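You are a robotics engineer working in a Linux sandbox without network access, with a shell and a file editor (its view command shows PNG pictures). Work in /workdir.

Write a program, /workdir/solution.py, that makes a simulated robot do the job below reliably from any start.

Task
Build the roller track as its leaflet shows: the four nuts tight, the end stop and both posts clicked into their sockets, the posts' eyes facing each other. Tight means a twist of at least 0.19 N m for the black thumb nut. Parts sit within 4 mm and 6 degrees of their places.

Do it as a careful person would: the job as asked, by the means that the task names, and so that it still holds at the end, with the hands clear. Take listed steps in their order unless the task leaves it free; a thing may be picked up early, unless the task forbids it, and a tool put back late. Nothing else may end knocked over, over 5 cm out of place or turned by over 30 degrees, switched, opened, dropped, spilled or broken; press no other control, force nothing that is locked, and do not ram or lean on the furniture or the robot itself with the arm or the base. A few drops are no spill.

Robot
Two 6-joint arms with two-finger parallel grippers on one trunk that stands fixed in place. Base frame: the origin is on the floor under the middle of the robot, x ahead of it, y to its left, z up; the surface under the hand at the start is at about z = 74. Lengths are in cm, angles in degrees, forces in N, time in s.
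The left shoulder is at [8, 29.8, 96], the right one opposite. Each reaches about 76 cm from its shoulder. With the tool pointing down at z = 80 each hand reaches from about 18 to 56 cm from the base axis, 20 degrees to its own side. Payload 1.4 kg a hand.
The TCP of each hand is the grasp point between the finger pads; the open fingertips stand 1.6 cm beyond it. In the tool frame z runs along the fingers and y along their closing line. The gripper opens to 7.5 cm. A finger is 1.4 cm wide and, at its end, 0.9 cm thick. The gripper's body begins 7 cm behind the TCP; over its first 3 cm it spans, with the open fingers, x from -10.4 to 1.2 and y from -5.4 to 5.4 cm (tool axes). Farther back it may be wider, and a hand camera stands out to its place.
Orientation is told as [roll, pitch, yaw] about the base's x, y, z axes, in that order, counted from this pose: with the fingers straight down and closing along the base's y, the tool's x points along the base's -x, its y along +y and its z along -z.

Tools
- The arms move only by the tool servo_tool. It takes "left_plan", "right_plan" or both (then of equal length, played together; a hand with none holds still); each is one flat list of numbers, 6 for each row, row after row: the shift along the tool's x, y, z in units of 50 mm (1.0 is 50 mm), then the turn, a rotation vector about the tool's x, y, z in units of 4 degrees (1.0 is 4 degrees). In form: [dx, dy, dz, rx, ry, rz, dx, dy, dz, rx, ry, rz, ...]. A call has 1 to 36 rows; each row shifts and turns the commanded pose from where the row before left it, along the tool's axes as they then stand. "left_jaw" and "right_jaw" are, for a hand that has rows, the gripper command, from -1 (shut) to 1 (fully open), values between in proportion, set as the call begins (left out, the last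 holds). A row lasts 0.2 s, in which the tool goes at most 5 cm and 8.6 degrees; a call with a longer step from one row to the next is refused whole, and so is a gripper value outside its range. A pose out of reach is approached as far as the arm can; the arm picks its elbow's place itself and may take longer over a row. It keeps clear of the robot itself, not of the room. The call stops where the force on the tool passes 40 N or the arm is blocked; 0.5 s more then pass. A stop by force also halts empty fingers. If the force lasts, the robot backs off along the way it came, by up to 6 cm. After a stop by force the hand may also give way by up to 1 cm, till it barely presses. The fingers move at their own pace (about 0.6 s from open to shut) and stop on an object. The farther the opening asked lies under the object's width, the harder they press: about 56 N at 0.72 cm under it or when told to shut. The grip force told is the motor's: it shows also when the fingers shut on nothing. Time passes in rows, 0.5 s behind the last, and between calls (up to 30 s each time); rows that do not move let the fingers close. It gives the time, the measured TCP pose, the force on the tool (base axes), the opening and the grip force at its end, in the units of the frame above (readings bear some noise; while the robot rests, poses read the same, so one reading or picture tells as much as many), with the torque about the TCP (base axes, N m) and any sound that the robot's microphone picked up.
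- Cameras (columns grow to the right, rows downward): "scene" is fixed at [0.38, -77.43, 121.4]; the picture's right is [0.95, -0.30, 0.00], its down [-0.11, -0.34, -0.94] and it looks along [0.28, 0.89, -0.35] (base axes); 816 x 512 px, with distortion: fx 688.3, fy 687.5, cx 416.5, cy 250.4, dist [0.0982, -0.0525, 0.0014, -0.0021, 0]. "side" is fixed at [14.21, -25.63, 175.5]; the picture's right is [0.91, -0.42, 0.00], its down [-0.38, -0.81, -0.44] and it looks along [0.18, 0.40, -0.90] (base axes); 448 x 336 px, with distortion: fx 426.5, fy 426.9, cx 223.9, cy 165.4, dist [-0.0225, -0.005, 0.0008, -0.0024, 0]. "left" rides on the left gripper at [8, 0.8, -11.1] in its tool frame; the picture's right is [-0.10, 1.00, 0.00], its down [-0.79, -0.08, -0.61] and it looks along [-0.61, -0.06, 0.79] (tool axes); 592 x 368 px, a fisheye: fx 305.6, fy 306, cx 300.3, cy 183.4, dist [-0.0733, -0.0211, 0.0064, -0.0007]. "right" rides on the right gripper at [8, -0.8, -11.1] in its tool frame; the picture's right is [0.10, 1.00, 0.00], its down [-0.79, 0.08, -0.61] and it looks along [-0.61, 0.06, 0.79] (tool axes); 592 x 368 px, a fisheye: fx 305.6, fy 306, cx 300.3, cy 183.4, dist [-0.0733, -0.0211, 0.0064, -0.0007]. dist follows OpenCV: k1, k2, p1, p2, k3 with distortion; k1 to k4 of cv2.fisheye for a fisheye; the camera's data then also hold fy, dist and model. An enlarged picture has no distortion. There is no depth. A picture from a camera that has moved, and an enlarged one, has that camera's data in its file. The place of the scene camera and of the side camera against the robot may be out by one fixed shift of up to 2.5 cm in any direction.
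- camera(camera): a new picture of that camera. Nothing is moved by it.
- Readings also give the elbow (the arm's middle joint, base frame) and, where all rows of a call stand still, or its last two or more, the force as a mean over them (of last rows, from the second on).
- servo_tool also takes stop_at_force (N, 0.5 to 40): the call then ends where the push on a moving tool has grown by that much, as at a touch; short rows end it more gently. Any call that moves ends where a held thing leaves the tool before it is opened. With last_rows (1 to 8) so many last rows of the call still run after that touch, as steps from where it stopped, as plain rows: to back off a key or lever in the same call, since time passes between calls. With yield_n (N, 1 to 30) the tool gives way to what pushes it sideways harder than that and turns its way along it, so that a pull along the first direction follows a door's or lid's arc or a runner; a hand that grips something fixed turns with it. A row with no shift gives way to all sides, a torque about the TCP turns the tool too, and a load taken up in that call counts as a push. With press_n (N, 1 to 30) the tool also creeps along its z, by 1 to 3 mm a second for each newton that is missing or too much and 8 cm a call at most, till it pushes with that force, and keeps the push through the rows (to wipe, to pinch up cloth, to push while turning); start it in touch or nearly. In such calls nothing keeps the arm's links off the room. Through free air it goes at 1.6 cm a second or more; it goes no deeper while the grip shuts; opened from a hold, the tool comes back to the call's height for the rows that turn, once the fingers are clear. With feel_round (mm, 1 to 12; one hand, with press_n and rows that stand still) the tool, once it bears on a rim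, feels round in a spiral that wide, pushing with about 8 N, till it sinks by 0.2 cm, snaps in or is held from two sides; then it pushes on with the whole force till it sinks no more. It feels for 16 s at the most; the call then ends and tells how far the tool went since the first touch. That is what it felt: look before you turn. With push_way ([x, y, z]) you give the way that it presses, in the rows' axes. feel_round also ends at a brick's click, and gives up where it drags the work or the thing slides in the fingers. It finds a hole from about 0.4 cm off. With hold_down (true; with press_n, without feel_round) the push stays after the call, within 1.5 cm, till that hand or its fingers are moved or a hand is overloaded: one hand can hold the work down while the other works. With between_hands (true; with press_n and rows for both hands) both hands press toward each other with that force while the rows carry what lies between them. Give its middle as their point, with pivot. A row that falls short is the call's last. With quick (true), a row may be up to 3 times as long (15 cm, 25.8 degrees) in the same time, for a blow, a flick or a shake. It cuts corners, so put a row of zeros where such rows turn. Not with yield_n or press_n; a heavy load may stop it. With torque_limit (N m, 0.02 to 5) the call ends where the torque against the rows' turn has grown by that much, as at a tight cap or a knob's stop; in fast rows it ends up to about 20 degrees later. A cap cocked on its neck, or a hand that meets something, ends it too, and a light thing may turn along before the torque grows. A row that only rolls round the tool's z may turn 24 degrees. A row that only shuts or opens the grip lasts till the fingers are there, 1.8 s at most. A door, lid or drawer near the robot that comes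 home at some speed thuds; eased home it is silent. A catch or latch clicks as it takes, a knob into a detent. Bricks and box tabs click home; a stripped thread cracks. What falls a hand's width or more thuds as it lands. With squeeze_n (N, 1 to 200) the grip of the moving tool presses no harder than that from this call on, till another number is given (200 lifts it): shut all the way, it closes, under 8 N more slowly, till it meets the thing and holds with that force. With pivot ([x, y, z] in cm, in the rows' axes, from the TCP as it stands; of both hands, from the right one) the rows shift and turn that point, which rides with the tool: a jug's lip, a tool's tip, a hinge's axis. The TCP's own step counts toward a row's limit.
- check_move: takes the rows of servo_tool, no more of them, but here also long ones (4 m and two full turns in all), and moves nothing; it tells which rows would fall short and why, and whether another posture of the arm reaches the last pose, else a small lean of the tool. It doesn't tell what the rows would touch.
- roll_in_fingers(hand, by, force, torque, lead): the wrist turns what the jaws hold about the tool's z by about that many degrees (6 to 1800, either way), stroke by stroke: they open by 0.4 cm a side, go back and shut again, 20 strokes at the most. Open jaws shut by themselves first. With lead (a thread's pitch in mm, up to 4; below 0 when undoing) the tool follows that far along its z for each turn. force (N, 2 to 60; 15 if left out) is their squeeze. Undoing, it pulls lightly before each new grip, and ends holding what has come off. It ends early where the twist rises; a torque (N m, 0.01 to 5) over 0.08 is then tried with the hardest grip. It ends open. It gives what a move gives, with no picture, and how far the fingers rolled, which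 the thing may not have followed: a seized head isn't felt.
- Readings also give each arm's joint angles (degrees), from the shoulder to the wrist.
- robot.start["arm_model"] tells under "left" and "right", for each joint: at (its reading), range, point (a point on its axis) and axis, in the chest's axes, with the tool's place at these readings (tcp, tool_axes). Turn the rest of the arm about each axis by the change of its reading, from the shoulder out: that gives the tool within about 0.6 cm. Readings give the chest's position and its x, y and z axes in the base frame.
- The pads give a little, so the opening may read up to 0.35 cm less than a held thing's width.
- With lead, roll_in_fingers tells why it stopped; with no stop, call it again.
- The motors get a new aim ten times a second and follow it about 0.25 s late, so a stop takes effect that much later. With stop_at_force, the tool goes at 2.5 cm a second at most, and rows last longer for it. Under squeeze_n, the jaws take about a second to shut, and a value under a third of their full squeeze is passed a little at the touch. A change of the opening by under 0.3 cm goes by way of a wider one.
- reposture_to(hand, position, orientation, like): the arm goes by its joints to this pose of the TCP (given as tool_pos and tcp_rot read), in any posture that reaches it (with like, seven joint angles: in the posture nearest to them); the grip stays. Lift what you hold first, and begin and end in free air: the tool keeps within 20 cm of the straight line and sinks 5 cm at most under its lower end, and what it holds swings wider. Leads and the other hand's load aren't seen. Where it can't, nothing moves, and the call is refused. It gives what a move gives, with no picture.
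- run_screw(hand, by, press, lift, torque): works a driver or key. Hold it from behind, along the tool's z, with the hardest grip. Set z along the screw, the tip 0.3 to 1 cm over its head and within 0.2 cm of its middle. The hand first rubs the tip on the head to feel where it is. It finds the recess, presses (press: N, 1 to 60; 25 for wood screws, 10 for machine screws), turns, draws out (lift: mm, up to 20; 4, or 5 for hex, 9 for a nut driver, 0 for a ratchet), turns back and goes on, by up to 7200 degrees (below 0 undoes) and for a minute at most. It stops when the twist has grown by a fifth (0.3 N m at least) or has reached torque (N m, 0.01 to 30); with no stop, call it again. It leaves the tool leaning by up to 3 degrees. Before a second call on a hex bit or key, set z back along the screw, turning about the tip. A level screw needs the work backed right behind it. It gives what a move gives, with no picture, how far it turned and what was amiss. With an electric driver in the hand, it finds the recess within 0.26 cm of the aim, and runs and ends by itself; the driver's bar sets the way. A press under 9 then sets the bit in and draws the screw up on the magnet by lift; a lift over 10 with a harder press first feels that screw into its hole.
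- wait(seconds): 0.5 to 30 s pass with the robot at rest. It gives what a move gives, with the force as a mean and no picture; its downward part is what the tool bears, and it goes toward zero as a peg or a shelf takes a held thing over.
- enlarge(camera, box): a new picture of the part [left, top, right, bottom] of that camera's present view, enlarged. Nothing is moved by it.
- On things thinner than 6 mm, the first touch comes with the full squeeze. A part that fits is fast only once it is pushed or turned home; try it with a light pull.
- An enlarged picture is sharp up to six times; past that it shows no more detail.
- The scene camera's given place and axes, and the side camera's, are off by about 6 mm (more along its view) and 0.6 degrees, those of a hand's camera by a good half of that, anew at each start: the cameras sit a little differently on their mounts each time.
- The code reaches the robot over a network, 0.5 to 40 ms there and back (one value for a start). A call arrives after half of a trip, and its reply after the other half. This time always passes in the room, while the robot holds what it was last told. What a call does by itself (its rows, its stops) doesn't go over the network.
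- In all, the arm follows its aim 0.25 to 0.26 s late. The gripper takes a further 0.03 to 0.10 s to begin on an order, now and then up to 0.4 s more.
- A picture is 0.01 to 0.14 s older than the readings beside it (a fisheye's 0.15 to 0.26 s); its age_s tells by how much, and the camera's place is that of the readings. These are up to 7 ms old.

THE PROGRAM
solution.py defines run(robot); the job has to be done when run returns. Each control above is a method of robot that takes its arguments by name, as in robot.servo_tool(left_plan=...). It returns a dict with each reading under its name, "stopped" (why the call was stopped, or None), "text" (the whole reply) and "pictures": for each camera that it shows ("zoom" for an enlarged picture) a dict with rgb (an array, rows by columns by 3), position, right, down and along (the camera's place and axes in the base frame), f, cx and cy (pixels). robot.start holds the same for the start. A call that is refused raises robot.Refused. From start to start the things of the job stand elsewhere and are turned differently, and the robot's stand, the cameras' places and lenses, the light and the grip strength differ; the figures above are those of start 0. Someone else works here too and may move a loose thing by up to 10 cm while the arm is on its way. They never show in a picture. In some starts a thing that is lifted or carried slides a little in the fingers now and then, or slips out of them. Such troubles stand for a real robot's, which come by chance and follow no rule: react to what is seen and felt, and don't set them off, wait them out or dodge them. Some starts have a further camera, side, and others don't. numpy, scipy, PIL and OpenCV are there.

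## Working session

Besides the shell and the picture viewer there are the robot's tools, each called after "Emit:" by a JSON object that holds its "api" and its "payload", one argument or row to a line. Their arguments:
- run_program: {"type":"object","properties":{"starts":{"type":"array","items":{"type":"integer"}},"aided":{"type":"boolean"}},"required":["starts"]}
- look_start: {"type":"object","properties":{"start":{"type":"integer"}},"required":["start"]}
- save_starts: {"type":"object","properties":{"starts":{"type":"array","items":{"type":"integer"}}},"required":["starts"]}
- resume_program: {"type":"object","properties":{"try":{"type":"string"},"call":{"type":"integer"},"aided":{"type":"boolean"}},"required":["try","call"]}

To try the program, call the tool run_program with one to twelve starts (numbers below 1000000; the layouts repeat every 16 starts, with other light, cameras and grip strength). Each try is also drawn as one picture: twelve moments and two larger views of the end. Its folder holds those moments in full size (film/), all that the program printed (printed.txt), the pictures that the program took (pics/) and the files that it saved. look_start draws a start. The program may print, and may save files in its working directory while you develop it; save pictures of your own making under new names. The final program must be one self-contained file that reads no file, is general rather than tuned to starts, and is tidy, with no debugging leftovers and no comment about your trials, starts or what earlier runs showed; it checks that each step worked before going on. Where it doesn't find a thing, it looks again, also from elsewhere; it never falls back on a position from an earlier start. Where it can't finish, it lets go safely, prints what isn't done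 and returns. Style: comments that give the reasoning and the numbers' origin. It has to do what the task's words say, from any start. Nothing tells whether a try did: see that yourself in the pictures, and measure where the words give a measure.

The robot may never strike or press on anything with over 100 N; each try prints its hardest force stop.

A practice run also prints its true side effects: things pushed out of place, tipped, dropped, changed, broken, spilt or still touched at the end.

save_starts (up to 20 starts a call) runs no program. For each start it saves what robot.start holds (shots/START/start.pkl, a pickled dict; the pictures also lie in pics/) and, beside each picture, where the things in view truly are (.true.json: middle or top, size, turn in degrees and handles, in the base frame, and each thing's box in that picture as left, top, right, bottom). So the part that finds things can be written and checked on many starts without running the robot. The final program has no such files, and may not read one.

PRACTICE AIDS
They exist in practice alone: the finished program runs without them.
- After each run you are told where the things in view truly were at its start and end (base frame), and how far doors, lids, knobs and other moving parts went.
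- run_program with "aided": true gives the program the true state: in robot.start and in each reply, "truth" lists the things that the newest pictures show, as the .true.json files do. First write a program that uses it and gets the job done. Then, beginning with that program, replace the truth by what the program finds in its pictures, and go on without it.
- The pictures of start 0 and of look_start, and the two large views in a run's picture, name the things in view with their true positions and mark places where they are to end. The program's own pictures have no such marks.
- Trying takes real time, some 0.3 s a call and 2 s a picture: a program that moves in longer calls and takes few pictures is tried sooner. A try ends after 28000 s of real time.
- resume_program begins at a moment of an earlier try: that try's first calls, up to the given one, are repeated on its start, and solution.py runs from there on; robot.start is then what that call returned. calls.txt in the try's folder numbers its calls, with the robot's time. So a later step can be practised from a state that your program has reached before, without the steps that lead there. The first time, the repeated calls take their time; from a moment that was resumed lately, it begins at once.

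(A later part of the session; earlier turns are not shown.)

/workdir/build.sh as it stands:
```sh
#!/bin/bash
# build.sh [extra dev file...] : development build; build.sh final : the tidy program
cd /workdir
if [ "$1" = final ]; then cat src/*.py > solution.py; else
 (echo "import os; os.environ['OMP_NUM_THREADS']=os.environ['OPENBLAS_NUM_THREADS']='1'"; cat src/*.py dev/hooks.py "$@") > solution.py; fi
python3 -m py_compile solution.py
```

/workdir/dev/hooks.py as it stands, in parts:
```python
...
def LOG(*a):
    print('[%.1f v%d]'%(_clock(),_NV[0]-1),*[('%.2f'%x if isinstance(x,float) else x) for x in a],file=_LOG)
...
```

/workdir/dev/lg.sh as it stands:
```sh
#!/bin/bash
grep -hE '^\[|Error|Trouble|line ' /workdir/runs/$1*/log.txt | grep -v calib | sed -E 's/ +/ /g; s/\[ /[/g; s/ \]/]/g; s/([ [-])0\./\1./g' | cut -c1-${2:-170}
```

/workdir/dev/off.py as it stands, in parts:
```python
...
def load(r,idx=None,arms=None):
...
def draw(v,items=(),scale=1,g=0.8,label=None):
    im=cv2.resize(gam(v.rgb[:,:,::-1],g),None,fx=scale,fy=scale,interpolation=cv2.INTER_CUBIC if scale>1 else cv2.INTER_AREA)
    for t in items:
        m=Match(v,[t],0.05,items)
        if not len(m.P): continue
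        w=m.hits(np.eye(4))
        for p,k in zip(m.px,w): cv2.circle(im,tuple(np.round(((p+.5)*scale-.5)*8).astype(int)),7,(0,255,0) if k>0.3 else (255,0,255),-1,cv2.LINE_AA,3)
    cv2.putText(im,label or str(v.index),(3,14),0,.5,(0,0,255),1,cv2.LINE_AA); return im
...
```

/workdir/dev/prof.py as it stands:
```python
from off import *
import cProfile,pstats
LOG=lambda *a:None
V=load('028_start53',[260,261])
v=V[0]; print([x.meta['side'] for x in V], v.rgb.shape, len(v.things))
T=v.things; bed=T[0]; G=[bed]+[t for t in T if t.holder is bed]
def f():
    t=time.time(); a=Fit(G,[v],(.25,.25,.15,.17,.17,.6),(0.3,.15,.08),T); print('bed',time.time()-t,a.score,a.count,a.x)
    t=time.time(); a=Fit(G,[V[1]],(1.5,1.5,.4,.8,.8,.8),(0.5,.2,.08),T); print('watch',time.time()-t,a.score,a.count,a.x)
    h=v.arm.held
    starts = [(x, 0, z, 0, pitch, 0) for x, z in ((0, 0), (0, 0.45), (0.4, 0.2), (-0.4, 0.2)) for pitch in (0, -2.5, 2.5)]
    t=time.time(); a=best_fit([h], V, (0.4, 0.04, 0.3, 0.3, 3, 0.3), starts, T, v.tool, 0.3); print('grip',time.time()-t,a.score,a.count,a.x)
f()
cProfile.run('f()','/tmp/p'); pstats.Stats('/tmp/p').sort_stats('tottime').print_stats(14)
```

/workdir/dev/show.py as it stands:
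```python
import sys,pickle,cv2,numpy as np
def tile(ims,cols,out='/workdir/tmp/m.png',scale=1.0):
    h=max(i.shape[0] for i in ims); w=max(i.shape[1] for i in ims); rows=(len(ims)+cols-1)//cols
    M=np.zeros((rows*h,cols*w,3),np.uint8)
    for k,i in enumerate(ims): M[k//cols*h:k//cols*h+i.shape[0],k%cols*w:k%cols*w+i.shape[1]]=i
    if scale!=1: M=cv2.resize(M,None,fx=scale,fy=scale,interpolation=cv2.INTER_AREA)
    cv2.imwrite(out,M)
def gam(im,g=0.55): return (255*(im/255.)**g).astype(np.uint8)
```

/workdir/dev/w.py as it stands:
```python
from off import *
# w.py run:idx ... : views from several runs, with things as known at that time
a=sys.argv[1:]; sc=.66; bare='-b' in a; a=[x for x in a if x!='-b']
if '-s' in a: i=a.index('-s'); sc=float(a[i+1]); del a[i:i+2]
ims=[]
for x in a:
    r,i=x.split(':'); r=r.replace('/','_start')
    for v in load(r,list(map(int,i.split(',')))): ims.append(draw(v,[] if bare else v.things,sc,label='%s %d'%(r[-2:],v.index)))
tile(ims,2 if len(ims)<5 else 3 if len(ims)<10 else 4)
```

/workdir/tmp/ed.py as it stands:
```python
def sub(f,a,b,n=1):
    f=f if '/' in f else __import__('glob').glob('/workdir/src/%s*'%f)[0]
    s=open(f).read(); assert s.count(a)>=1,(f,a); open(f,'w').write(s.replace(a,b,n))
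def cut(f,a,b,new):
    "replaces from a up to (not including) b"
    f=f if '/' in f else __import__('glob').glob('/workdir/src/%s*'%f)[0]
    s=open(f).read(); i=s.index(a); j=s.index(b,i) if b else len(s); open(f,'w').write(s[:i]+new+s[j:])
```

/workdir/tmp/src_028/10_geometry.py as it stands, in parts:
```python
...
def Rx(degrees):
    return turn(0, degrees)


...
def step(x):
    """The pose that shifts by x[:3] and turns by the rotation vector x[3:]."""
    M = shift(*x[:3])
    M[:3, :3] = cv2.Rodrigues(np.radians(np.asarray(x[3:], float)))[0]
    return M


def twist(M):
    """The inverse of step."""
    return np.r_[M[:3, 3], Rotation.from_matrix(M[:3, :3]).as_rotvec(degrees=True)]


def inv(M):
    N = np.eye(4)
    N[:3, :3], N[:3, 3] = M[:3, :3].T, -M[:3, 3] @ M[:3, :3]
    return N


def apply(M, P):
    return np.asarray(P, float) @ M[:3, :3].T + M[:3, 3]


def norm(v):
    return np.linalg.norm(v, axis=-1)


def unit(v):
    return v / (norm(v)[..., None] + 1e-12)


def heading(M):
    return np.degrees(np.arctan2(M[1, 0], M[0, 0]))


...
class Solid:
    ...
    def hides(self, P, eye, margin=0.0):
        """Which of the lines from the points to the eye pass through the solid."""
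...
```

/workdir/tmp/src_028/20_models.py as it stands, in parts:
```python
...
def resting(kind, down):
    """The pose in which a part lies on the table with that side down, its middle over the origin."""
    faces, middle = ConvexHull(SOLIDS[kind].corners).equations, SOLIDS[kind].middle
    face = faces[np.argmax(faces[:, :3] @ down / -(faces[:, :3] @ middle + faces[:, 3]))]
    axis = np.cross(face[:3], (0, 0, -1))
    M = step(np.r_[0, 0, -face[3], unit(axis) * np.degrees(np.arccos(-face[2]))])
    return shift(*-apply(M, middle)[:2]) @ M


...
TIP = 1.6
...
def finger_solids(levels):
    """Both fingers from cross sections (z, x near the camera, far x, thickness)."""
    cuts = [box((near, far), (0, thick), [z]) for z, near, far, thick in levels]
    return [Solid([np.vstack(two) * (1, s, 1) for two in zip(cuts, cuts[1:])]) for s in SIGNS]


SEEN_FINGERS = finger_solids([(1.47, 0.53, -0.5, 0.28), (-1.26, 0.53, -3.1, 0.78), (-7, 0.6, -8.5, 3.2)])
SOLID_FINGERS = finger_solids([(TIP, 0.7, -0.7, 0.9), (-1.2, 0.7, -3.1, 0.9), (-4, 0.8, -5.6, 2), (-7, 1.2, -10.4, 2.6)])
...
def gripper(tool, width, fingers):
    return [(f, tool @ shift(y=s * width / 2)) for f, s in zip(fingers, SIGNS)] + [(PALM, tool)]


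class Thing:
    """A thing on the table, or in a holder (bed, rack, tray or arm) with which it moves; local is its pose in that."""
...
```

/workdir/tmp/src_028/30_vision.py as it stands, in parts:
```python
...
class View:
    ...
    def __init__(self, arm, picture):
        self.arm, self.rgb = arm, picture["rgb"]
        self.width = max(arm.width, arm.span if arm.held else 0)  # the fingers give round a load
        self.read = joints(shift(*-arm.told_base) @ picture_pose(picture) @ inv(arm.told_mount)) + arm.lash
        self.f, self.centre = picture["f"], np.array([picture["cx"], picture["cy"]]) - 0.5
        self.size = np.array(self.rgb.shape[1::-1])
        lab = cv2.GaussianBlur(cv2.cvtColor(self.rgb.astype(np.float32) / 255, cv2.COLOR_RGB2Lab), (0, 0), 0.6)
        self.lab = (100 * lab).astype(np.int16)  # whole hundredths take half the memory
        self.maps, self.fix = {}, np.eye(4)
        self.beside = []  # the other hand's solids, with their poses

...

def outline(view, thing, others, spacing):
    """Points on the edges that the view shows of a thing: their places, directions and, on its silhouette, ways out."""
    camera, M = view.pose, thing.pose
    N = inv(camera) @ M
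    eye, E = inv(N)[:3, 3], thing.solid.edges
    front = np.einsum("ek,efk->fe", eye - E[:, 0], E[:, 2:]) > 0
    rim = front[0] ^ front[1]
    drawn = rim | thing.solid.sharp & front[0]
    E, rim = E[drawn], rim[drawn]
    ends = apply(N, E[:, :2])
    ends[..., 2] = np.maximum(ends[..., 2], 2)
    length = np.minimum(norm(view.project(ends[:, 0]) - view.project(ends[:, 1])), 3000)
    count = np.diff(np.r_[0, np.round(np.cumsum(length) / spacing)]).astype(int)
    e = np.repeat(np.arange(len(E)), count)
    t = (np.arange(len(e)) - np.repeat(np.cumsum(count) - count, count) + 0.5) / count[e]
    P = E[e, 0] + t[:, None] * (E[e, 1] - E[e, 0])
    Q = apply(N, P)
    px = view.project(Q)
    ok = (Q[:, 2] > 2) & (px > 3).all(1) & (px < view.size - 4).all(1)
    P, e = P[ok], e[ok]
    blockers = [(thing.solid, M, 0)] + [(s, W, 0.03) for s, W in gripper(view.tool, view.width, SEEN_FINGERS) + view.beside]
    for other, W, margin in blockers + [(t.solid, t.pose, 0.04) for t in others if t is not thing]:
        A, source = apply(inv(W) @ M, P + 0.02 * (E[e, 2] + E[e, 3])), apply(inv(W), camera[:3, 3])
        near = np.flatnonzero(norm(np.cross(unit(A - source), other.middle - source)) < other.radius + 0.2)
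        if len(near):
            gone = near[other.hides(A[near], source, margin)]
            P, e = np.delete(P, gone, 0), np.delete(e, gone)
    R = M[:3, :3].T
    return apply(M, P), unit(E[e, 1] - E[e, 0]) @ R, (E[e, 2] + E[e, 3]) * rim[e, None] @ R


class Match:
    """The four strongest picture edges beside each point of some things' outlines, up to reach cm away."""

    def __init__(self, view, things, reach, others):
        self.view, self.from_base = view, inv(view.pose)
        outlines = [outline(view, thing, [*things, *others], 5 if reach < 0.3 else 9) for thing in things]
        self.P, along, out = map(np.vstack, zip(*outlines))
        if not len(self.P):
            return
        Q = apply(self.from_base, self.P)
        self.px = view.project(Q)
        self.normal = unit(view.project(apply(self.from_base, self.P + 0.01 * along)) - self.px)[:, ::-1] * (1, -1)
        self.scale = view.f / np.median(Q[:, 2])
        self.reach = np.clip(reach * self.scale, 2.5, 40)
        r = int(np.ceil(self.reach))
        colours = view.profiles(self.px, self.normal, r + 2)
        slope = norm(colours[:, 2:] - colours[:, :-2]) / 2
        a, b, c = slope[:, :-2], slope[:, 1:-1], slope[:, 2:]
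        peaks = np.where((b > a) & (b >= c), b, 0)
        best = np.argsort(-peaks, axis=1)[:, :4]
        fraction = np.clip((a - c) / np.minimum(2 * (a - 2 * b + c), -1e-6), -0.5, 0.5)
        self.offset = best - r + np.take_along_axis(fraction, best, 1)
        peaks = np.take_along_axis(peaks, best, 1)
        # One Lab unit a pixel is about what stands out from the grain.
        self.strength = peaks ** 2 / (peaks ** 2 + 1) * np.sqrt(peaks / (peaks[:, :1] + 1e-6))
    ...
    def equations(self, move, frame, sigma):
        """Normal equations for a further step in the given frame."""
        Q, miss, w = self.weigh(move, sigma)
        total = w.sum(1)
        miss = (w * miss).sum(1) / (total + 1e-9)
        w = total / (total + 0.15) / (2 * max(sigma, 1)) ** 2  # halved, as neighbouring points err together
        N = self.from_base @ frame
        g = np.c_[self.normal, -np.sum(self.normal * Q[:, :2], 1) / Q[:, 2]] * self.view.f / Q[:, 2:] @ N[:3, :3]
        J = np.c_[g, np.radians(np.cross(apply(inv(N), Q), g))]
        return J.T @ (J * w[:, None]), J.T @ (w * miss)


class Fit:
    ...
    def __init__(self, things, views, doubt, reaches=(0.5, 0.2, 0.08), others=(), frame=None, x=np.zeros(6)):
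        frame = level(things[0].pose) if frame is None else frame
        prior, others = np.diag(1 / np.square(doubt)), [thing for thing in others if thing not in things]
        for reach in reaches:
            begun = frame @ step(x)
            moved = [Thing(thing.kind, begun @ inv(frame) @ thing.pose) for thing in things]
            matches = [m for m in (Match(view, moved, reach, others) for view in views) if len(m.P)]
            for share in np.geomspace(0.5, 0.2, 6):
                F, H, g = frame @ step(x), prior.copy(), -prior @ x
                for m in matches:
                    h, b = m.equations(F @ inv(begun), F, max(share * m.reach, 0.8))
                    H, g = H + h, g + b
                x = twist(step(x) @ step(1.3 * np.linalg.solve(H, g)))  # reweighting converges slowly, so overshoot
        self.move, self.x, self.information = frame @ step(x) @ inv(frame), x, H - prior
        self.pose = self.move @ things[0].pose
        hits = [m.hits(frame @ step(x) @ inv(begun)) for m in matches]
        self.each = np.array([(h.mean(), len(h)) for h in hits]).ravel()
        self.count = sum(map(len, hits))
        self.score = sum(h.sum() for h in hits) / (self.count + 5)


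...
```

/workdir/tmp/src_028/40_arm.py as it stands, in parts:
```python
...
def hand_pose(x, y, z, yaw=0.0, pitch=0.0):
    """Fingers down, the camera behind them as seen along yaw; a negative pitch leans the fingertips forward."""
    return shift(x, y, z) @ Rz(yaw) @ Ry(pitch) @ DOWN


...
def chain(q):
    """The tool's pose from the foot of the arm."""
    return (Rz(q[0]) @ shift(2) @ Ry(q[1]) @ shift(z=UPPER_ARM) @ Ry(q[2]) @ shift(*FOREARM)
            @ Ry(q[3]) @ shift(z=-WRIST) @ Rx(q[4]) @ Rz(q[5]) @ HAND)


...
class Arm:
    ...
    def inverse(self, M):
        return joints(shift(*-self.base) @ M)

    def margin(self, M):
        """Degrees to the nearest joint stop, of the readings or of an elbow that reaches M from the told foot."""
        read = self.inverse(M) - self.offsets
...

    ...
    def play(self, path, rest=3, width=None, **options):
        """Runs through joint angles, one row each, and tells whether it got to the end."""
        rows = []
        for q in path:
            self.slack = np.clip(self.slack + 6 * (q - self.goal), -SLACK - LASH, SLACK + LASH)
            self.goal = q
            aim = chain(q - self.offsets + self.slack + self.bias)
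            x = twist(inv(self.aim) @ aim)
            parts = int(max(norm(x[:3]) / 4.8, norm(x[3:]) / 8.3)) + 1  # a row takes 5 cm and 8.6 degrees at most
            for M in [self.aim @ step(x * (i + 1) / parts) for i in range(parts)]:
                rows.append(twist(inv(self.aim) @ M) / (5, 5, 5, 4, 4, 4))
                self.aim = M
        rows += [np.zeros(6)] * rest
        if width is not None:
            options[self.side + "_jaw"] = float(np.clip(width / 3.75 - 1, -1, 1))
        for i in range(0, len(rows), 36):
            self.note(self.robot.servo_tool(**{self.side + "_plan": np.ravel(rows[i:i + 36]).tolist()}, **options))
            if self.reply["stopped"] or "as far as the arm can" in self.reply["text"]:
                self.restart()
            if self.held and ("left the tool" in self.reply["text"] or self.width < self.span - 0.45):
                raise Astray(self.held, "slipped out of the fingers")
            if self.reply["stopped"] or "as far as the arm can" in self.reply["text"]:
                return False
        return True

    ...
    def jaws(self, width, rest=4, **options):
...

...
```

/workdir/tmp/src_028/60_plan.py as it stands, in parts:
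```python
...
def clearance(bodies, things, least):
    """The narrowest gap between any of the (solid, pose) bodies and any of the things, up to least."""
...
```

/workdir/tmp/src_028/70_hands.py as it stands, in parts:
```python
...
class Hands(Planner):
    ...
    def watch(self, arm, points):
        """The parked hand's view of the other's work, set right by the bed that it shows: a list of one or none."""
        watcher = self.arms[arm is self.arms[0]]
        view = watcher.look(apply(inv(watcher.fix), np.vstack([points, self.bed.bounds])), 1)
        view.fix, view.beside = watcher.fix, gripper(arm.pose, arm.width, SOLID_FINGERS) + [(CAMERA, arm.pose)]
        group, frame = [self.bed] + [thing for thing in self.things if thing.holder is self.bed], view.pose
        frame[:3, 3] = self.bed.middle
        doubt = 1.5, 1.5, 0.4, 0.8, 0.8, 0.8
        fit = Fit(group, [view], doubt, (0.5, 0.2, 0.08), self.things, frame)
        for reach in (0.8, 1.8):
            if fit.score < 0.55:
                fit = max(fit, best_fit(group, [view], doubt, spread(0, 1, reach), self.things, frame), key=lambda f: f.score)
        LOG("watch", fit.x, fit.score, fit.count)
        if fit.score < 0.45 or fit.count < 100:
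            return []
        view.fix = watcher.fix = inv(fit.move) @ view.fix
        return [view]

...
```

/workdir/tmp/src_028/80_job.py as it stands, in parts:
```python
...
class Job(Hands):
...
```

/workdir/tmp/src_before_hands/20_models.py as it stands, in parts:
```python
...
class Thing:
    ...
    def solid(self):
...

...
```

View /workdir/tmp/m.png

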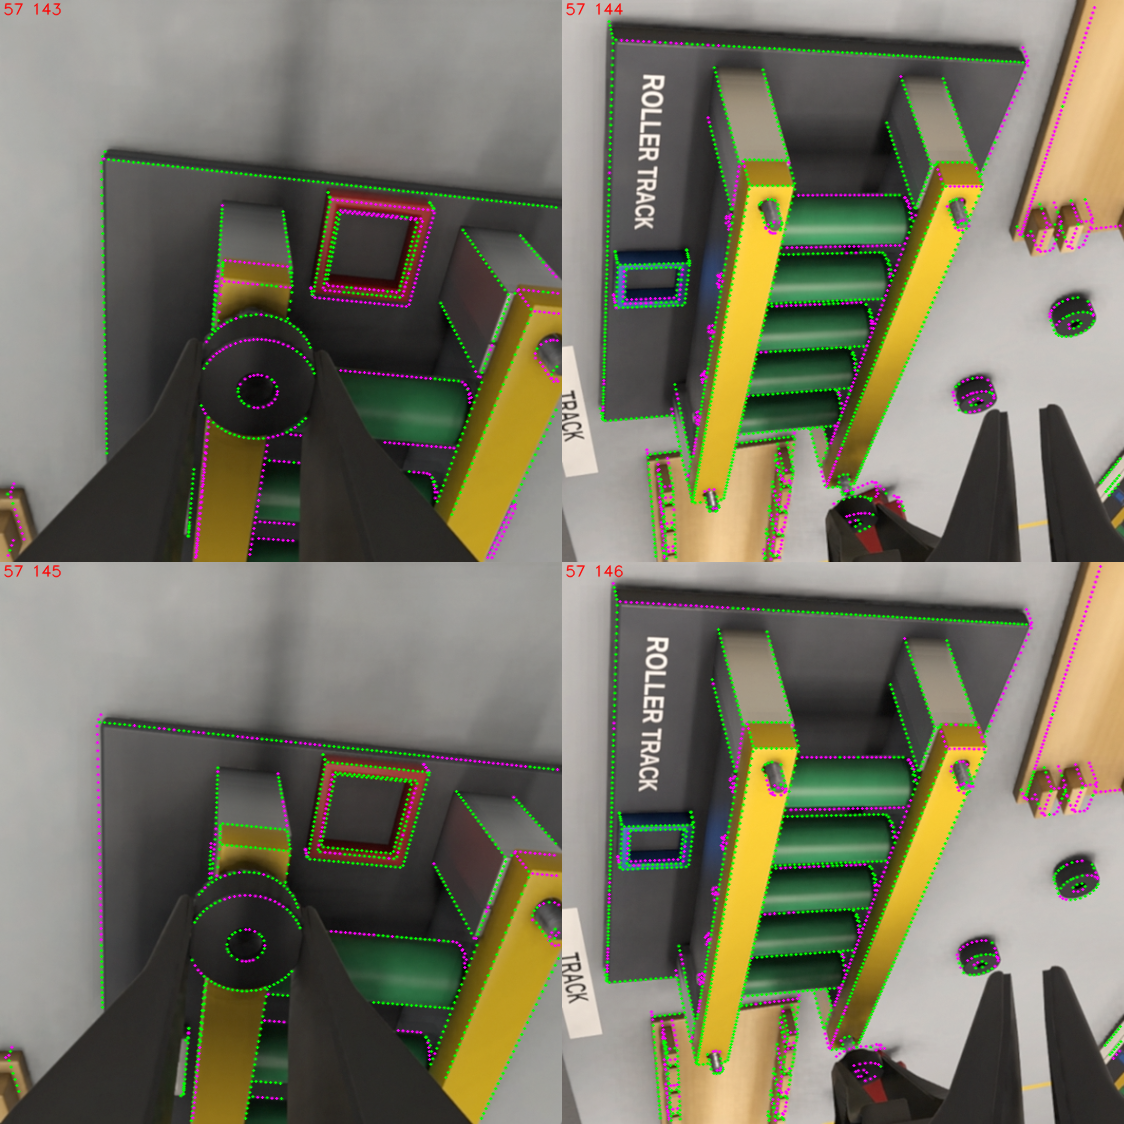

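```bash
cd /workdir; (cd dev; python3 prof.py | head -4); PYTHONPATH=tmp python3 - <<'EOF'
from ed import *
# outline in the thing's own frame, kept by the view
sub('30','self.maps, self.fix = {}, np.eye(4)','self.maps, self.outlines, self.fix = {}, {}, np.eye(4)')
sub('30','''    R = M[:3, :3].T
    return apply(M, P), unit(E[e, 1] - E[e, 0]) @ R, (E[e, 2] + E[e, 3]) * rim[e, None] @ R
''','''    return P, unit(E[e, 1] - E[e, 0]), (E[e, 2] + E[e, 3]) * rim[e, None]
''')
cut('30','    blockers = [(thing.solid, M, 0)]','    return P, unit(E[e, 1]','''    for other, W, margin in [(thing.solid, M, 0)] + blockers:
        back = inv(W)
        A, source = apply(back @ M, P + 0.02 * (E[e, 2] + E[e, 3])), apply(back, camera[:3, 3])
        way = other.middle - source
        near = np.flatnonzero(way @ way - (unit(A - source) @ way) ** 2 < (other.radius + 0.2) ** 2)
        if len(near):
            gone = near[other.hides(A[near], source, margin)]
            P, e = np.delete(P, gone, 0), np.delete(e, gone)
''')
sub('30','''def outline(view, thing, others, spacing):
    """Points on the edges that the view shows of a thing: their places, directions and, on its silhouette, ways out."""
    camera, M = view.pose, thing.pose
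''','''def outline(view, camera, thing, M, blockers, spacing):
    """Points on the edges that the view shows of a thing at M, in its frame: places, directions and ways out of it."""
''')
cut('30','''class Match:''','''        if not len(self.P):''','''class Match:
    """The four strongest picture edges beside each point of some moved things' outlines, up to reach cm away."""

    def __init__(self, view, things, move, reach, others):
        camera, poses, spacing = view.pose, [move @ thing.pose for thing in things], 5 if reach < 0.3 else 9
        self.view, self.from_base, outlines, blockers = view, inv(camera), [], None
        for thing, M in zip(things, poses):
            # Working out what is hidden takes most of the time, and it changes little while the thing stays near.
            corners, known = apply(self.from_base @ M, thing.solid.bounds), view.outlines.get((thing, spacing))
            if not known or norm(corners - known[0]).max() > 0.05 + 2 * reach:
                blockers = blockers or ([(t.solid, W, 0.04) for t, W in zip(things, poses)] + [(t.solid, t.pose, 0.04) for t in others]
                                        + [(s, W, 0.03) for s, W in gripper(view.tool, view.width, SEEN_FINGERS) + view.beside])
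                known = view.outlines[thing, spacing] = corners, *outline(
                    view, camera, thing, M, [b for b in blockers if b[1] is not M], spacing)
            outlines.append((apply(M, known[1]), known[2] @ M[:3, :3].T, known[3] @ M[:3, :3].T))
        self.P, along, out = map(np.vstack, zip(*outlines))
''')
sub('30','''            moved = [Thing(thing.kind, begun @ inv(frame) @ thing.pose) for thing in things]
            matches = [m for m in (Match(view, moved, reach, others) for view in views) if len(m.P)]''','''            matches = [m for m in (Match(view, things, begun @ inv(frame), reach, others) for view in views) if len(m.P)]''')
sub('30','''        J = np.c_[g, np.radians(np.cross(apply(inv(N), Q), g))]''','''        J = np.hstack([g, np.radians(cross(apply(inv(N), Q), g))])''')
sub('10','''def heading(M):''','''def cross(a, b):
    return a[..., [1, 2, 0]] * b[..., [2, 0, 1]] - a[..., [2, 0, 1]] * b[..., [1, 2, 0]]


def heading(M):''')
sub('10','''    return np.linalg.norm(v, axis=-1)''','''    return np.sqrt(np.square(v).sum(-1))''')
sub('20','np.cross(face[:3], (0, 0, -1))','cross(face[:3], np.array([0, 0, -1]))')
sub('/workdir/dev/off.py','Match(v,[t],0.05,items)','Match(v,[t],np.eye(4),0.05,[x for x in items if x is not t])')
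sub('70','view.fix = watcher.fix = inv(fit.move) @ view.fix','view.fix = watcher.fix = step(twist(inv(fit.move) @ view.fix))  # step keeps rounding errors from piling up')
sub('70','''        if fit.score < 0.45 or fit.count < 100:
            return []''','''        if fit.score < 0.45 or fit.count < 100:
            watcher.fix = np.eye(4)
            return []''')
sub('40','if width is not None:','if width is not None and not self.held:')
EOF
cd dev; python3 prof.py | head -30
```

```text
['left', 'right'] (592, 592, 3) 25
bed 0.519383430480957 0.752321661239397 750 [-0.04 -0.02 -0.03 -0.04  0.08  0.04]
watch 0.5123841762542725 0.11294426641909161 917 [ 1.1  -0.45  0.36 -0.57 -0.04  0.24]
grip 0.9108133316040039 0.410661751921113 157 [ 0.02  0.05 -0.08  0.01 -0.04  0.15]
['left', 'right'] (592, 592, 3) 25
bed 0.2664053440093994 0.7520312604866557 750 [-0.04 -0.02 -0.03 -0.03  0.08  0.03]
watch 0.38904714584350586 0.12714786458998226 904 [ 1.55 -0.53  0.53  0.12 -0.34 -0.04]
grip 0.46816515922546387 0.3785896744078103 171 [ 0.02  0.05 -0.09  0.   -0.04  0.12]
bed 0.04372382164001465 0.7520312604866557 750 [-0.04 -0.02 -0.03 -0.03  0.08  0.03]
watch 0.370436429977417 0.12714786458998226 904 [ 1.55 -0.53  0.53  0.12 -0.34 -0.04]
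grip 0.5897378921508789 0.37844744341574516 165 [ 0.02  0.05 -0.08  0.02  0.03  0.15]
Mon Dec 21 20:04:06 2026    /tmp/p

         155711 function calls (155355 primitive calls) in 1.005 seconds

   Ordered by: internal time
   List reduced from 237 to 14 due to restriction <14>

   ncalls  tottime  percall  cumtime  percall filename:lineno(function)
      671    0.146    0.000    0.221    0.000 src:170(hides)
       48    0.114    0.002    0.531    0.011 src:413(outline)
     1342    0.059    0.000    0.059    0.000 {method 'reduceat' of 'numpy.ufunc' objects}
     4328    0.052    0.000    0.054    0.000 src:80(apply)
     5447    0.046    0.000    0.046    0.000 {method 'reduce' of 'numpy.ufunc' objects}
     2506    0.037    0.000    0.058    0.000 src:74(inv)
       62    0.034    0.001    0.706    0.011 src:446(__init__)
      372    0.031    0.000    0.135    0.000 src:495(equations)
      322    0.028    0.000    0.028    0.000 {remap}
      204    0.023    0.000    0.070    0.000 src:69(twist)
      732    0.016    0.000    0.016    0.000 src:357(project)
```

```bash
cd /workdir/dev; cat > q1.py <<'EOF'
from off import *
OLD=SOLID_FINGERS
NEW=finger_solids([(TIP, 0.7, -0.7, 0.9), (-1.2, 0.7, -3.9, 1.0), (-4, 0.8, -7.1, 2), (-7, 1.2, -10.4, 2.6)])
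def rep(run,idx):
  for v in load(run,idx):
    T=[t for t in v.things if t is not v.arm.held]
    for name,F in (('old',OLD),('new',NEW)):
        B=gripper(v.tool,v.width,F)
        print(run,v.index,name,[(t.kind,round(clearance(B,[t],2),2)) for t in T if clearance(B,[t],2)<1.2])
rep('028_start56',[56,62])
V=load('028_start58',None) if 0 else None
EOF
python3 q1.py; cd ..; dev/lg.sh 028_start58 | grep -E 'PLAN nut|peck' | sed -n '/PLAN nut/,$p' | head -20
```

```text
028_start56 56 old [('bed', np.float64(0.48)), ('plate', np.float64(0.71)), ('plate', np.float64(0.97))]
028_start56 56 new [('bed', np.float64(0.34)), ('plate', np.float64(0.18)), ('plate', np.float64(0.97))]
028_start56 62 old [('bed', np.float64(0.49)), ('plate', np.float64(0.71)), ('plate', np.float64(1.02))]
028_start56 62 new [('bed', np.float64(0.37)), ('plate', np.float64(0.18)), ('plate', np.float64(1.02))]
[775.0 v144] PLAN nut left 1.45 [44.79 .77 74.7] [-.16 -.06 2.] tilt 6 0 0 
[837.9 v153] peck 0 0 [-.13 -.03 .94 -.13 -.02 .99] [-1.7 1.4 4.3] 
[862.0 v157] peck 0 0 [.07 -.07 .55 .07 -.06 .64] [-1.9 1.3 .2] 
[1109.9 v159] PLAN nut left .02 [53.21 15.33 74.7] [. . 1.95] tilt 0 0 0 
[1165.9 v168] peck 0 0 [.07 .01 .63 .08 .02 .6] [-3.7 .3 2.9] 
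[1420.6 v170] PLAN nut left 1.98 [46.52 -9.83 74.7] [-.16 -.06 2.] tilt 6 6 0 
[1481.5 v179] peck 0 0 [-.03 .03 1.23 -.04 .05 1.23] [-2.3 3.9 16.3] 
[1505.0 v183] peck 0 0 [.07 .02 1.25 .05 .04 1.29] [-2. 2.5 15.3] 
[1530.8 v187] peck 0 0 [-.13 .12 1.26 -.14 .14 1.28] [-1.9 2.9 14.7] 
[1557.1 v191] peck 1 0 [.41 . .88 .42 -.02 .9] [-3.9 -.1 6.5] 
[1584.8 v195] peck 1 180 [-.16 .06 1.27 -.18 .11 1.27] [-.5 4.2 16.1] 
[1607.4 v199] peck 1 60 [.12 .18 1.24 .13 .15 1.23] [-.7 3.4 16.1] 
[1640.0 v203] peck 1 240 [-.03 -.12 1.25 -.05 -.08 1.27] [-1.6 3. 14.6] 
[1672.8 v207] peck 1 120 [-.06 .02 1.29 -.06 .02 1.27] [-1.5 5.1 18.3] 
[1693.5 v211] peck 1 300 [-.03 -.22 1.29 -.04 -.19 1.31] [-1.8 2.3 12.3] 
[1740.0 v213] PLAN nut left .72 [43.91 -3. 75.06] [. . 1.95] tilt 0 0 0 
[1788.5 v222] peck 0 0 [.01 -.13 1.05 . -.11 1.06] [-.1 2.5 12.7] 
[1807.3 v226] peck 0 0 [-.05 -.08 1.06 -.06 -.05 1.07] [-1.7 1.5 10.1] 
[1831.3 v230] peck 0 0 [-.05 .11 1.1 -.05 .1 1.06] [-1.4 2.9 12.7] 
[1853.9 v234] peck 1 0 [-.09 .28 1.23 -.09 .27 1.24] [-1.6 -.6 -.9] 
```

```bash
cd /workdir/dev; sed -i 's/^rep(.*//; s/^V=load.*//' q1.py; echo "rep('028_start58',[178,182,190,221])" >> q1.py; python3 q1.py; python3 w.py 028/58:178,179,190,221 -s 0.9;  ./lg.sh 028_start58 | awk '/v17[0-9]\]/' | head -32
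```

```text
028_start58 178 old [('bed', np.float64(0.81))]
028_start58 178 new [('bed', np.float64(0.81))]
028_start58 182 old [('bed', np.float64(0.76))]
028_start58 182 new [('bed', np.float64(0.76))]
028_start58 190 old [('bed', np.float64(0.74)), ('rail', np.float64(1.09))]
028_start58 190 new [('bed', np.float64(0.74)), ('rail', np.float64(1.09))]
028_start58 221 old [('bed', np.float64(0.69))]
028_start58 221 new [('bed', np.float64(0.69))]
[1420.6 v170] locate bed [.1 -.03 .08 .06 -.4 .15] .67 961
[1420.6 v170] placed nut [.02 -.02 .03 -.51 -.26 .03] .80 144 .06
[1420.6 v170] CHECK nut10 cpu 438
[1420.6 v170] PLAN nut left 1.98 [46.52 -9.83 74.7] [-.16 -.06 2.] tilt 6 6 0 
[1430.4 v170] miss [.09 .64 .69 -.55 .22 .14]
[1430.4 v171] locate nut [.2 -.08 .55 .56 -.29 .] .80 211
[1433.5 v172] locate nut [.1 -.16 -.18 -. -.03 -.] .84 314
[1439.1 v172] down [-.08 -.17 .16 .39 -.32 -.25] [-.8 2.1 .3]
[1440.9 v172] shut 2.22 49.40 [-.07 -.12 .23 .47 -.35 -.24]
[1442.6 v173] grip [-.03 -.15 .02 .06 .09 .03] [.67 294.] or [-.15 -.16 .13 .06 3.41 -.01] [.86 288.]
[1453.6 v173] miss [-.01 -.52 -.24 .64 -.42 -.11]
[1453.6 v174] locate bed [-.36 -.03 -.07 -.31 -1.07 .07] .81 1135
[1453.6 v175] watch [-.19 -.15 -.09 -.32 .71 .63] .13 346
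[1453.6 v175] grip [-.01 -.11 .02 .01 .05 -.01] [.79 128.] or [-.12 -.12 .21 .1 .14 -.] [.88 125.]
[1468.7 v175] off [.05 -.03 .21 .05 -.02 .21] [-.7 -.5 .2]
[1468.7 v176] locate bed [-.04 .06 .05 .08 -.07 -.] .82 1058
[1468.7 v177] watch [-.19 -.22 -.06 -.15 .44 .99] .13 360
[1468.7 v177] grip [-.02 -.1 .01 .01 .05 -.] [.78 124.] or [-.15 -.11 .21 .09 .21 -.01] [.87 124.]
[1468.7 v177] off [.09 -.08 .18 .08 -.08 .18] [-.7 -.5 .2]
[1480.2 v177] off [-.06 .02 -.02 -.06 .03 -.02] [-1.7 -.8 -.4]
[1481.5 v177] landed [.05 . 1.09 .05 .01 1.08] [-2.3 3.9 16.3]
[1481.5 v178] locate bed [.09 -.08 -.14 -.16 -. -.23] .87 903
[1481.5 v179] watch [-.23 -.9 -.25 -1.33 .11 .31] .12 402
[1481.5 v179] grip [. -.12 .02 .02 .06 -.01] [.8 120.] or [-.1 -.13 .18 .1 .22 -.01] [.85 119.]
[1481.5 v179] peck 0 0 [-.03 .03 1.23 -.04 .05 1.23] [-2.3 3.9 16.3] 
[1492.9 v179] off [.16 -.13 .19 .16 -.14 .19] [1. -.6 -1.1]
[1494.3 v179] off [. -.04 .07 . -.04 .06] [-1.9 -.5 1.1]
```

View /workdir/tmp/m.png

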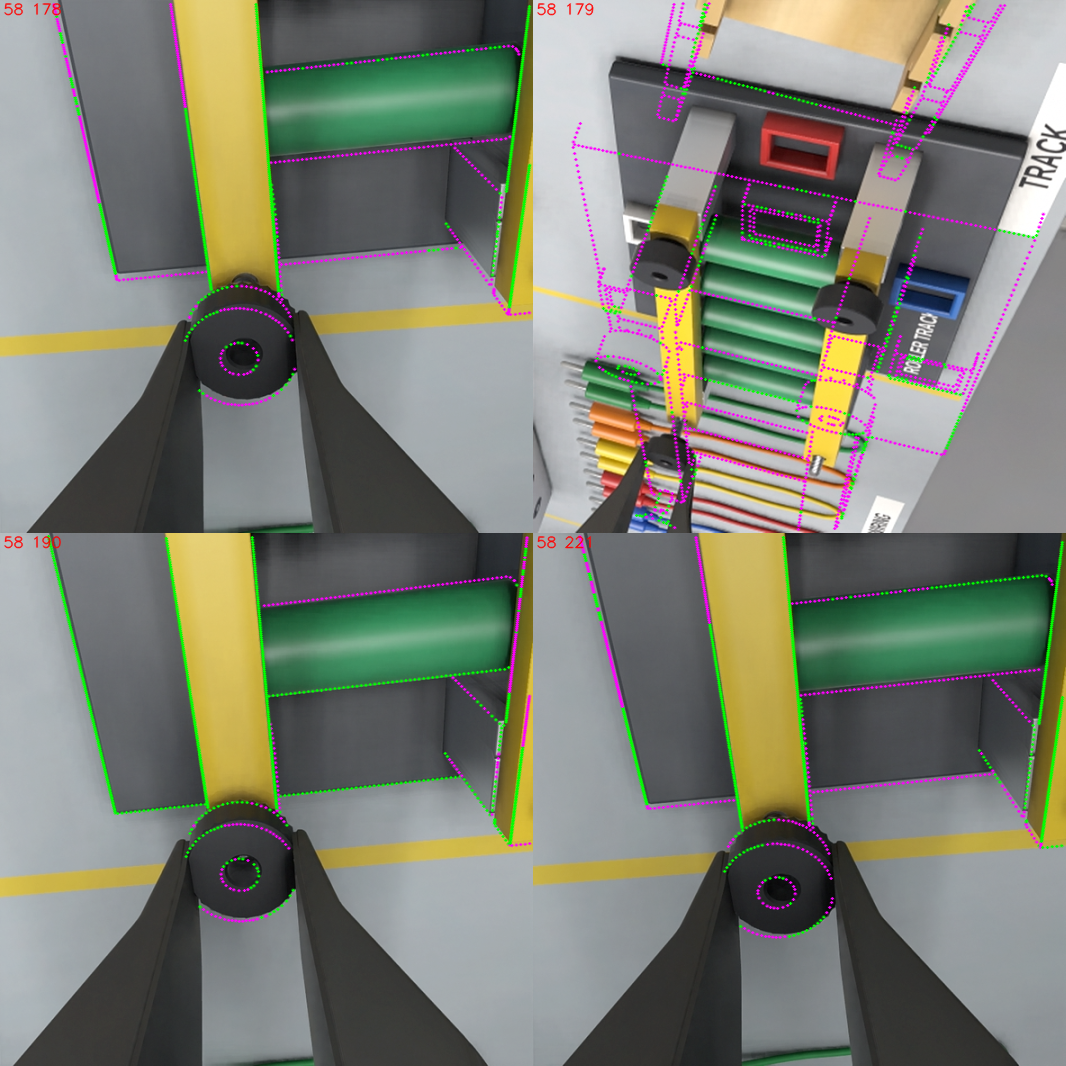

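```bash
cd /workdir/dev; cat > q2.py <<'EOF'
import numpy as np,glob
np.set_printoptions(suppress=True,precision=2,linewidth=200)
for f in sorted(glob.glob('/workdir/runs/028*/arm.txt')):
    A=np.array([l.split() for l in open(f) if len(l.split())==22],float)
    for s in (1,0):
        B=A[A[:,1]==s]; aim,rd,F=B[:,3:9],B[:,9:15],B[:,15:18]; d=np.diff(rd,axis=0); e=(aim-rd)[1:]; ok=(abs(d).max(1)<2.5)&(np.linalg.norm(F[1:],axis=1)<4.5)&(B[1:,2]==0)&(np.diff(B[:,0])>0.9)
        o=[];n=[]
        for j in range(6):
            m=ok[1:]&ok[:-1]&(d[1:,j]*d[:-1,j]<0)&(abs(d[1:,j])>.08)&(abs(d[:-1,j])>.08)
            b=((e[1:,j]-e[:-1,j])*np.sign(d[1:,j])/2)[m]; o.append(np.median(b) if len(b) else np.nan); n.append(len(b))
        print(f[-10:-8],'lr'[1-s],np.array(o),n)
EOF
python3 q2.py; awk '$1>667 && $1<690' ../runs/028_start57/arm.txt | python3 -c "
import sys,numpy as np
np.set_printoptions(suppress=True,precision=2,linewidth=200)
p=None
for l in sys.stdin:
    a=np.array(l.split(),float); print(a[0],'read',a[9:15],'lead',a[3:9]-a[9:15],a[15:18])"
```

```text
48 l [-0.02  0.18 -0.02 -0.07 -0.07 -0.04] [25, 12, 20, 14, 4, 3]
48 r [ 0.04   nan -0.11   nan   nan -0.06] [1, 0, 3, 0, 0, 1]
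49 l [ 0.03  0.17 -0.07 -0.06 -0.05 -0.05] [49, 41, 76, 51, 10, 9]
49 r [-0.03  0.33 -0.2  -0.01 -0.05   nan] [8, 7, 9, 6, 1, 0]
50 l [ 0.02  0.16 -0.01 -0.04  0.02 -0.05] [106, 55, 60, 41, 18, 9]
50 r [nan nan nan nan nan nan] [0, 0, 0, 0, 0, 0]
51 l [ 0.01  0.18  0.02  0.08  0.03 -0.05] [98, 81, 108, 53, 33, 29]
51 r [ 0.05   nan   nan -0.04  0.16   nan] [2, 0, 0, 1, 1, 0]
52 l [-0.01  0.18 -0.07 -0.06 -0.05  0.17] [26, 22, 45, 25, 14, 5]
52 r [ 0.05  0.22 -0.03  0.27  0.17   nan] [6, 3, 5, 2, 4, 0]
53 l [ 0.02  0.19 -0.03 -0.05 -0.04  0.17] [147, 121, 191, 112, 37, 26]
53 r [ 0.05  0.07 -0.04 -0.06   nan   nan] [5, 2, 6, 5, 0, 0]
54 l [-0.04  0.19 -0.06 -0.09  0.17 -0.06] [37, 23, 52, 42, 7, 8]
54 r [ 0.05  0.24 -0.02 -0.09  0.14  0.19] [26, 18, 30, 12, 11, 1]
55 l [ 0.02  0.16  0.15 -0.07   nan   nan] [3, 1, 1, 1, 0, 0]
55 r [  nan   nan -0.27   nan   nan   nan] [0, 0, 1, 0, 0, 0]
56 l [ 0.03  0.15 -0.02 -0.05 -0.1  -0.05] [44, 33, 57, 11, 1, 7]
56 r [nan nan nan nan nan nan] [0, 0, 0, 0, 0, 0]
57 l [ 0.04  0.19 -0.06 -0.05 -0.04  0.49] [8, 4, 13, 12, 3, 2]
57 r [ 0.02  0.15 -0.12  0.04 -0.05  0.21] [28, 23, 50, 22, 7, 9]
58 l [ 0.02  0.21  0.   -0.05 -0.04 -0.04] [67, 38, 78, 55, 15, 24]
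58 r [ 0.05  0.2  -0.11  0.01  0.16 -0.04] [9, 6, 17, 12, 2, 1]
59 l [-0.02 -0.04 -0.04 -0.07 -0.04  1.26] [10, 7, 18, 6, 1, 3]
59 r [ 0.03  0.21 -0.05 -0.01  0.03  0.18] [61, 36, 85, 44, 19, 7]
668.4 read [ 44.63  51.41 -31.52 -22.11   0.77  39.04] lead [-0.05  0.74 -1.45  0.64  0.33 -0.91] [0.8 0.2 0.1]
675.8 read [ 44.55  53.09 -33.03 -22.27   0.76  39.02] lead [-0.1  -0.09  0.78 -0.53  0.5  -0.15] [-2.8 -3.1  0.5]
677.1 read [ 44.6   53.12 -31.81 -22.16   0.69  39.  ] lead [-0.04  0.11  0.18 -0.24  0.15  0.13] [-0.7  1.  -0.7]
678.5 read [ 44.72  53.22 -32.9  -22.1    0.67  38.96] lead [-0.18  0.24  0.35 -0.31  0.18  0.17] [-2.7 -2.4  0.1]
679.8 read [ 44.7   53.32 -32.45 -22.14   0.65  38.99] lead [-0.18  0.31  0.28 -0.26  0.2   0.13] [-1.5 -1.4  1. ]
684.0 read [ 44.43  53.49 -33.48 -21.35   0.71  39.06] lead [-0.19 -0.57  1.52 -1.05  0.13  0.07] [-1.2 -0.5 -1.1]
685.3 read [ 44.28  53.36 -32.26 -21.96   0.69  39.01] lead [-0.1  -0.11  0.6  -0.8   0.15  0.12] [ 2.   1.1 -0.5]
686.6 read [ 44.64  53.3  -33.11 -21.77   0.76  39.04] lead [-0.05 -0.66  1.04 -0.64  0.08  0.08] [2.2 1.5 0.5]
688.0 read [ 44.48  52.85 -32.22 -21.71   0.74  39.01] lead [-0.12 -0.38  0.73 -0.7   0.1   0.12] [ 1.2 -0.8 -0.7]
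689.3 read [ 44.55  54.84 -34.   -21.62   0.63  39.05] lead [-0.2  -0.08  1.12 -0.79  0.21  0.08] [-2.  -1.9  1.3]
```

```bash
cd /workdir; cat > dev/e18.py <<'EOF'
import re
def run(robot):
    try:
        job=Job(robot); rng=np.random.default_rng(_START); arm=job.arms[0]; out=[]
        arm.jaws(3.8 if _START%2 else 7.5)
        while len(out)<130:
            y,z,yaw=rng.uniform(-20,38),rng.uniform(75.5,82),rng.uniform(-180,180); p,r=rng.uniform(-30,30),rng.uniform(-18,18)
            H=lambda x,z=z: hand_pose(x,y,z,yaw,p)@Rx(r)
            poses=[H(34,95),H(34)]+[H(x) for x in np.arange(32,15.4,-.5)]
            n=next((i for i,M in enumerate(poses) if arm.margin(M)<0),len(poses))
            if n<26: continue
            poses=poses[:n]; at=arm.aim; rows=[]
            for M in poses:
                N=chain(arm.inverse(M)); rows.append(twist(inv(at)@N)/(5,5,5,4,4,4)); at=N
            t=robot.check_move(left_plan=np.ravel(rows).tolist())['text']
            m=re.search(r'\(row (\d+): (.*?); short by ([\d.]+)',t)
            out.append((poses[int(m[1])-1],float(m[3]),m[2],int(m[1])) if m else (poses[-1],None,t,0))
        _pk.dump(out,open('map.pkl','wb'))
    except Exception: LOG(_tb.format_exc())
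EOF
./build.sh dev/e18.py
```

```text
(no output)
```

Emit:
{"api": "run_program", "payload": {
  "starts": [48,49]
}}

```text
start 48: the program ran to its end; ended at 5 s after 131 calls; force stops 0; side effects: none; picture: runs/030_start48/film.png
truly, at the start (base frame, cm): track bed middle [31.3, 27.6, 77.9], turned -95.0 degrees; notched side plate middle [50.4, 30.6, 77.1], turned -111.0 degrees; guide rail middle [50.0, -5.5, 74.6], turned -90.0 degrees; notched side plate middle [55.3, 28.8, 77.1], turned -111.0 degrees; guide rail middle [57.3, 5.8, 74.6], turned -96.0 degrees; track roller middle [29.3, 6.4, 76.0], turned -90.0 degrees; track roller middle [29.3, 2.8, 76.0], turned -90.0 degrees; track roller middle [29.3, -0.8, 76.0], turned -90.0 degrees; track roller middle [29.3, -4.4, 76.0], turned -90.0 degrees; track roller middle [29.3, -8.0, 76.0], turned -90.0 degrees; black thumb nut middle [39.8, 8.9, 74.7], turned 82.0 degrees; black thumb nut middle [39.9, -10.7, 74.7], turned -100.0 degrees; black thumb nut middle [21.8, -5.5, 74.7], turned -131.0 degrees; black thumb nut middle [42.1, -16.2, 74.7], turned -91.0 degrees; light sender middle [45.4, 6.0, 78.2], turned 102.0 degrees; reflector post middle [43.0, -2.4, 78.2], turned -102.0 degrees
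truly, at the end (base frame, cm): track bed middle [31.3, 27.6, 77.9], turned -95.0 degrees; notched side plate middle [50.4, 30.6, 77.1], turned -111.0 degrees; guide rail middle [50.0, -5.5, 74.6], turned -90.0 degrees; notched side plate middle [55.3, 28.8, 77.1], turned -111.0 degrees; guide rail middle [57.3, 5.8, 74.6], turned -96.0 degrees; track roller middle [29.3, 6.4, 76.0], turned -90.0 degrees; track roller middle [29.3, 2.8, 76.0], turned -90.0 degrees; track roller middle [29.3, -0.8, 76.0], turned -90.0 degrees; track roller middle [29.3, -4.4, 76.0], turned -90.0 degrees; track roller middle [29.3, -8.0, 76.0], turned -90.0 degrees; black thumb nut middle [39.8, 8.9, 74.7], turned 82.0 degrees; black thumb nut middle [39.9, -10.7, 74.7], turned -100.0 degrees; black thumb nut middle [21.8, -5.5, 74.7], turned -131.0 degrees; black thumb nut middle [42.1, -16.2, 74.7], turned -91.0 degrees; light sender middle [45.4, 6.0, 78.2], turned 102.0 degrees; reflector post middle [43.0, -2.4, 78.2], turned -102.0 degrees

start 49: the program ran to its end; ended at 9 s after 131 calls; force stops 0; side effects: none; picture: runs/030_start49/film.png
truly, at the start (base frame, cm): track bed middle [43.9, 29.2, 77.9], turned -93.0 degrees; notched side plate middle [57.0, 21.1, 77.1], turned -91.0 degrees; guide rail middle [61.7, -4.5, 74.6], turned -91.0 degrees; notched side plate middle [62.2, 21.0, 77.1], turned -91.0 degrees; guide rail middle [67.2, -9.8, 74.6], turned -94.0 degrees; track roller middle [38.8, 2.6, 76.0], turned -83.0 degrees; track roller middle [39.2, -1.0, 76.0], turned -83.0 degrees; track roller middle [39.7, -4.5, 76.0], turned -83.0 degrees; track roller middle [40.1, -8.1, 76.0], turned -83.0 degrees; track roller middle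 [40.6, -11.7, 76.0], turned -83.0 degrees; black thumb nut middle [41.1, 11.2, 74.7], turned -69.0 degrees; black thumb nut middle [48.2, -11.5, 74.7], turned 85.0 degrees; black thumb nut middle [55.5, -16.2, 74.7], turned 92.0 degrees; black thumb nut middle [57.5, 2.1, 74.7], turned -31.0 degrees; light sender middle [48.3, -4.6, 78.2], turned 26.0 degrees; reflector post middle [68.8, 32.8, 78.2], turned 125.0 degrees
truly, at the end (base frame, cm): track bed middle [43.9, 29.2, 77.9], turned -93.0 degrees; notched side plate middle [57.0, 21.1, 77.1], turned -91.0 degrees; guide rail middle [61.7, -4.5, 74.6], turned -91.0 degrees; notched side plate middle [62.2, 21.0, 77.1], turned -91.0 degrees; guide rail middle [67.2, -9.8, 74.6], turned -94.0 degrees; track roller middle [38.8, 2.6, 76.0], turned -83.0 degrees; track roller middle [39.2, -1.0, 76.0], turned -83.0 degrees; track roller middle [39.7, -4.5, 76.0], turned -83.0 degrees; track roller middle [40.1, -8.1, 76.0], turned -83.0 degrees; track roller middle [40.6, -11.7, 76.0], turned -83.0 degrees; black thumb nut middle [41.1, 11.2, 74.7], turned -69.0 degrees; black thumb nut middle [48.2, -11.5, 74.7], turned 85.0 degrees; black thumb nut middle [55.5, -16.2, 74.7], turned 92.0 degrees; black thumb nut middle [57.5, 2.1, 74.7], turned -31.0 degrees; light sender middle [48.3, -4.6, 78.2], turned 26.0 degrees; reflector post middle [68.8, 32.8, 78.2], turned 125.0 degrees
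```

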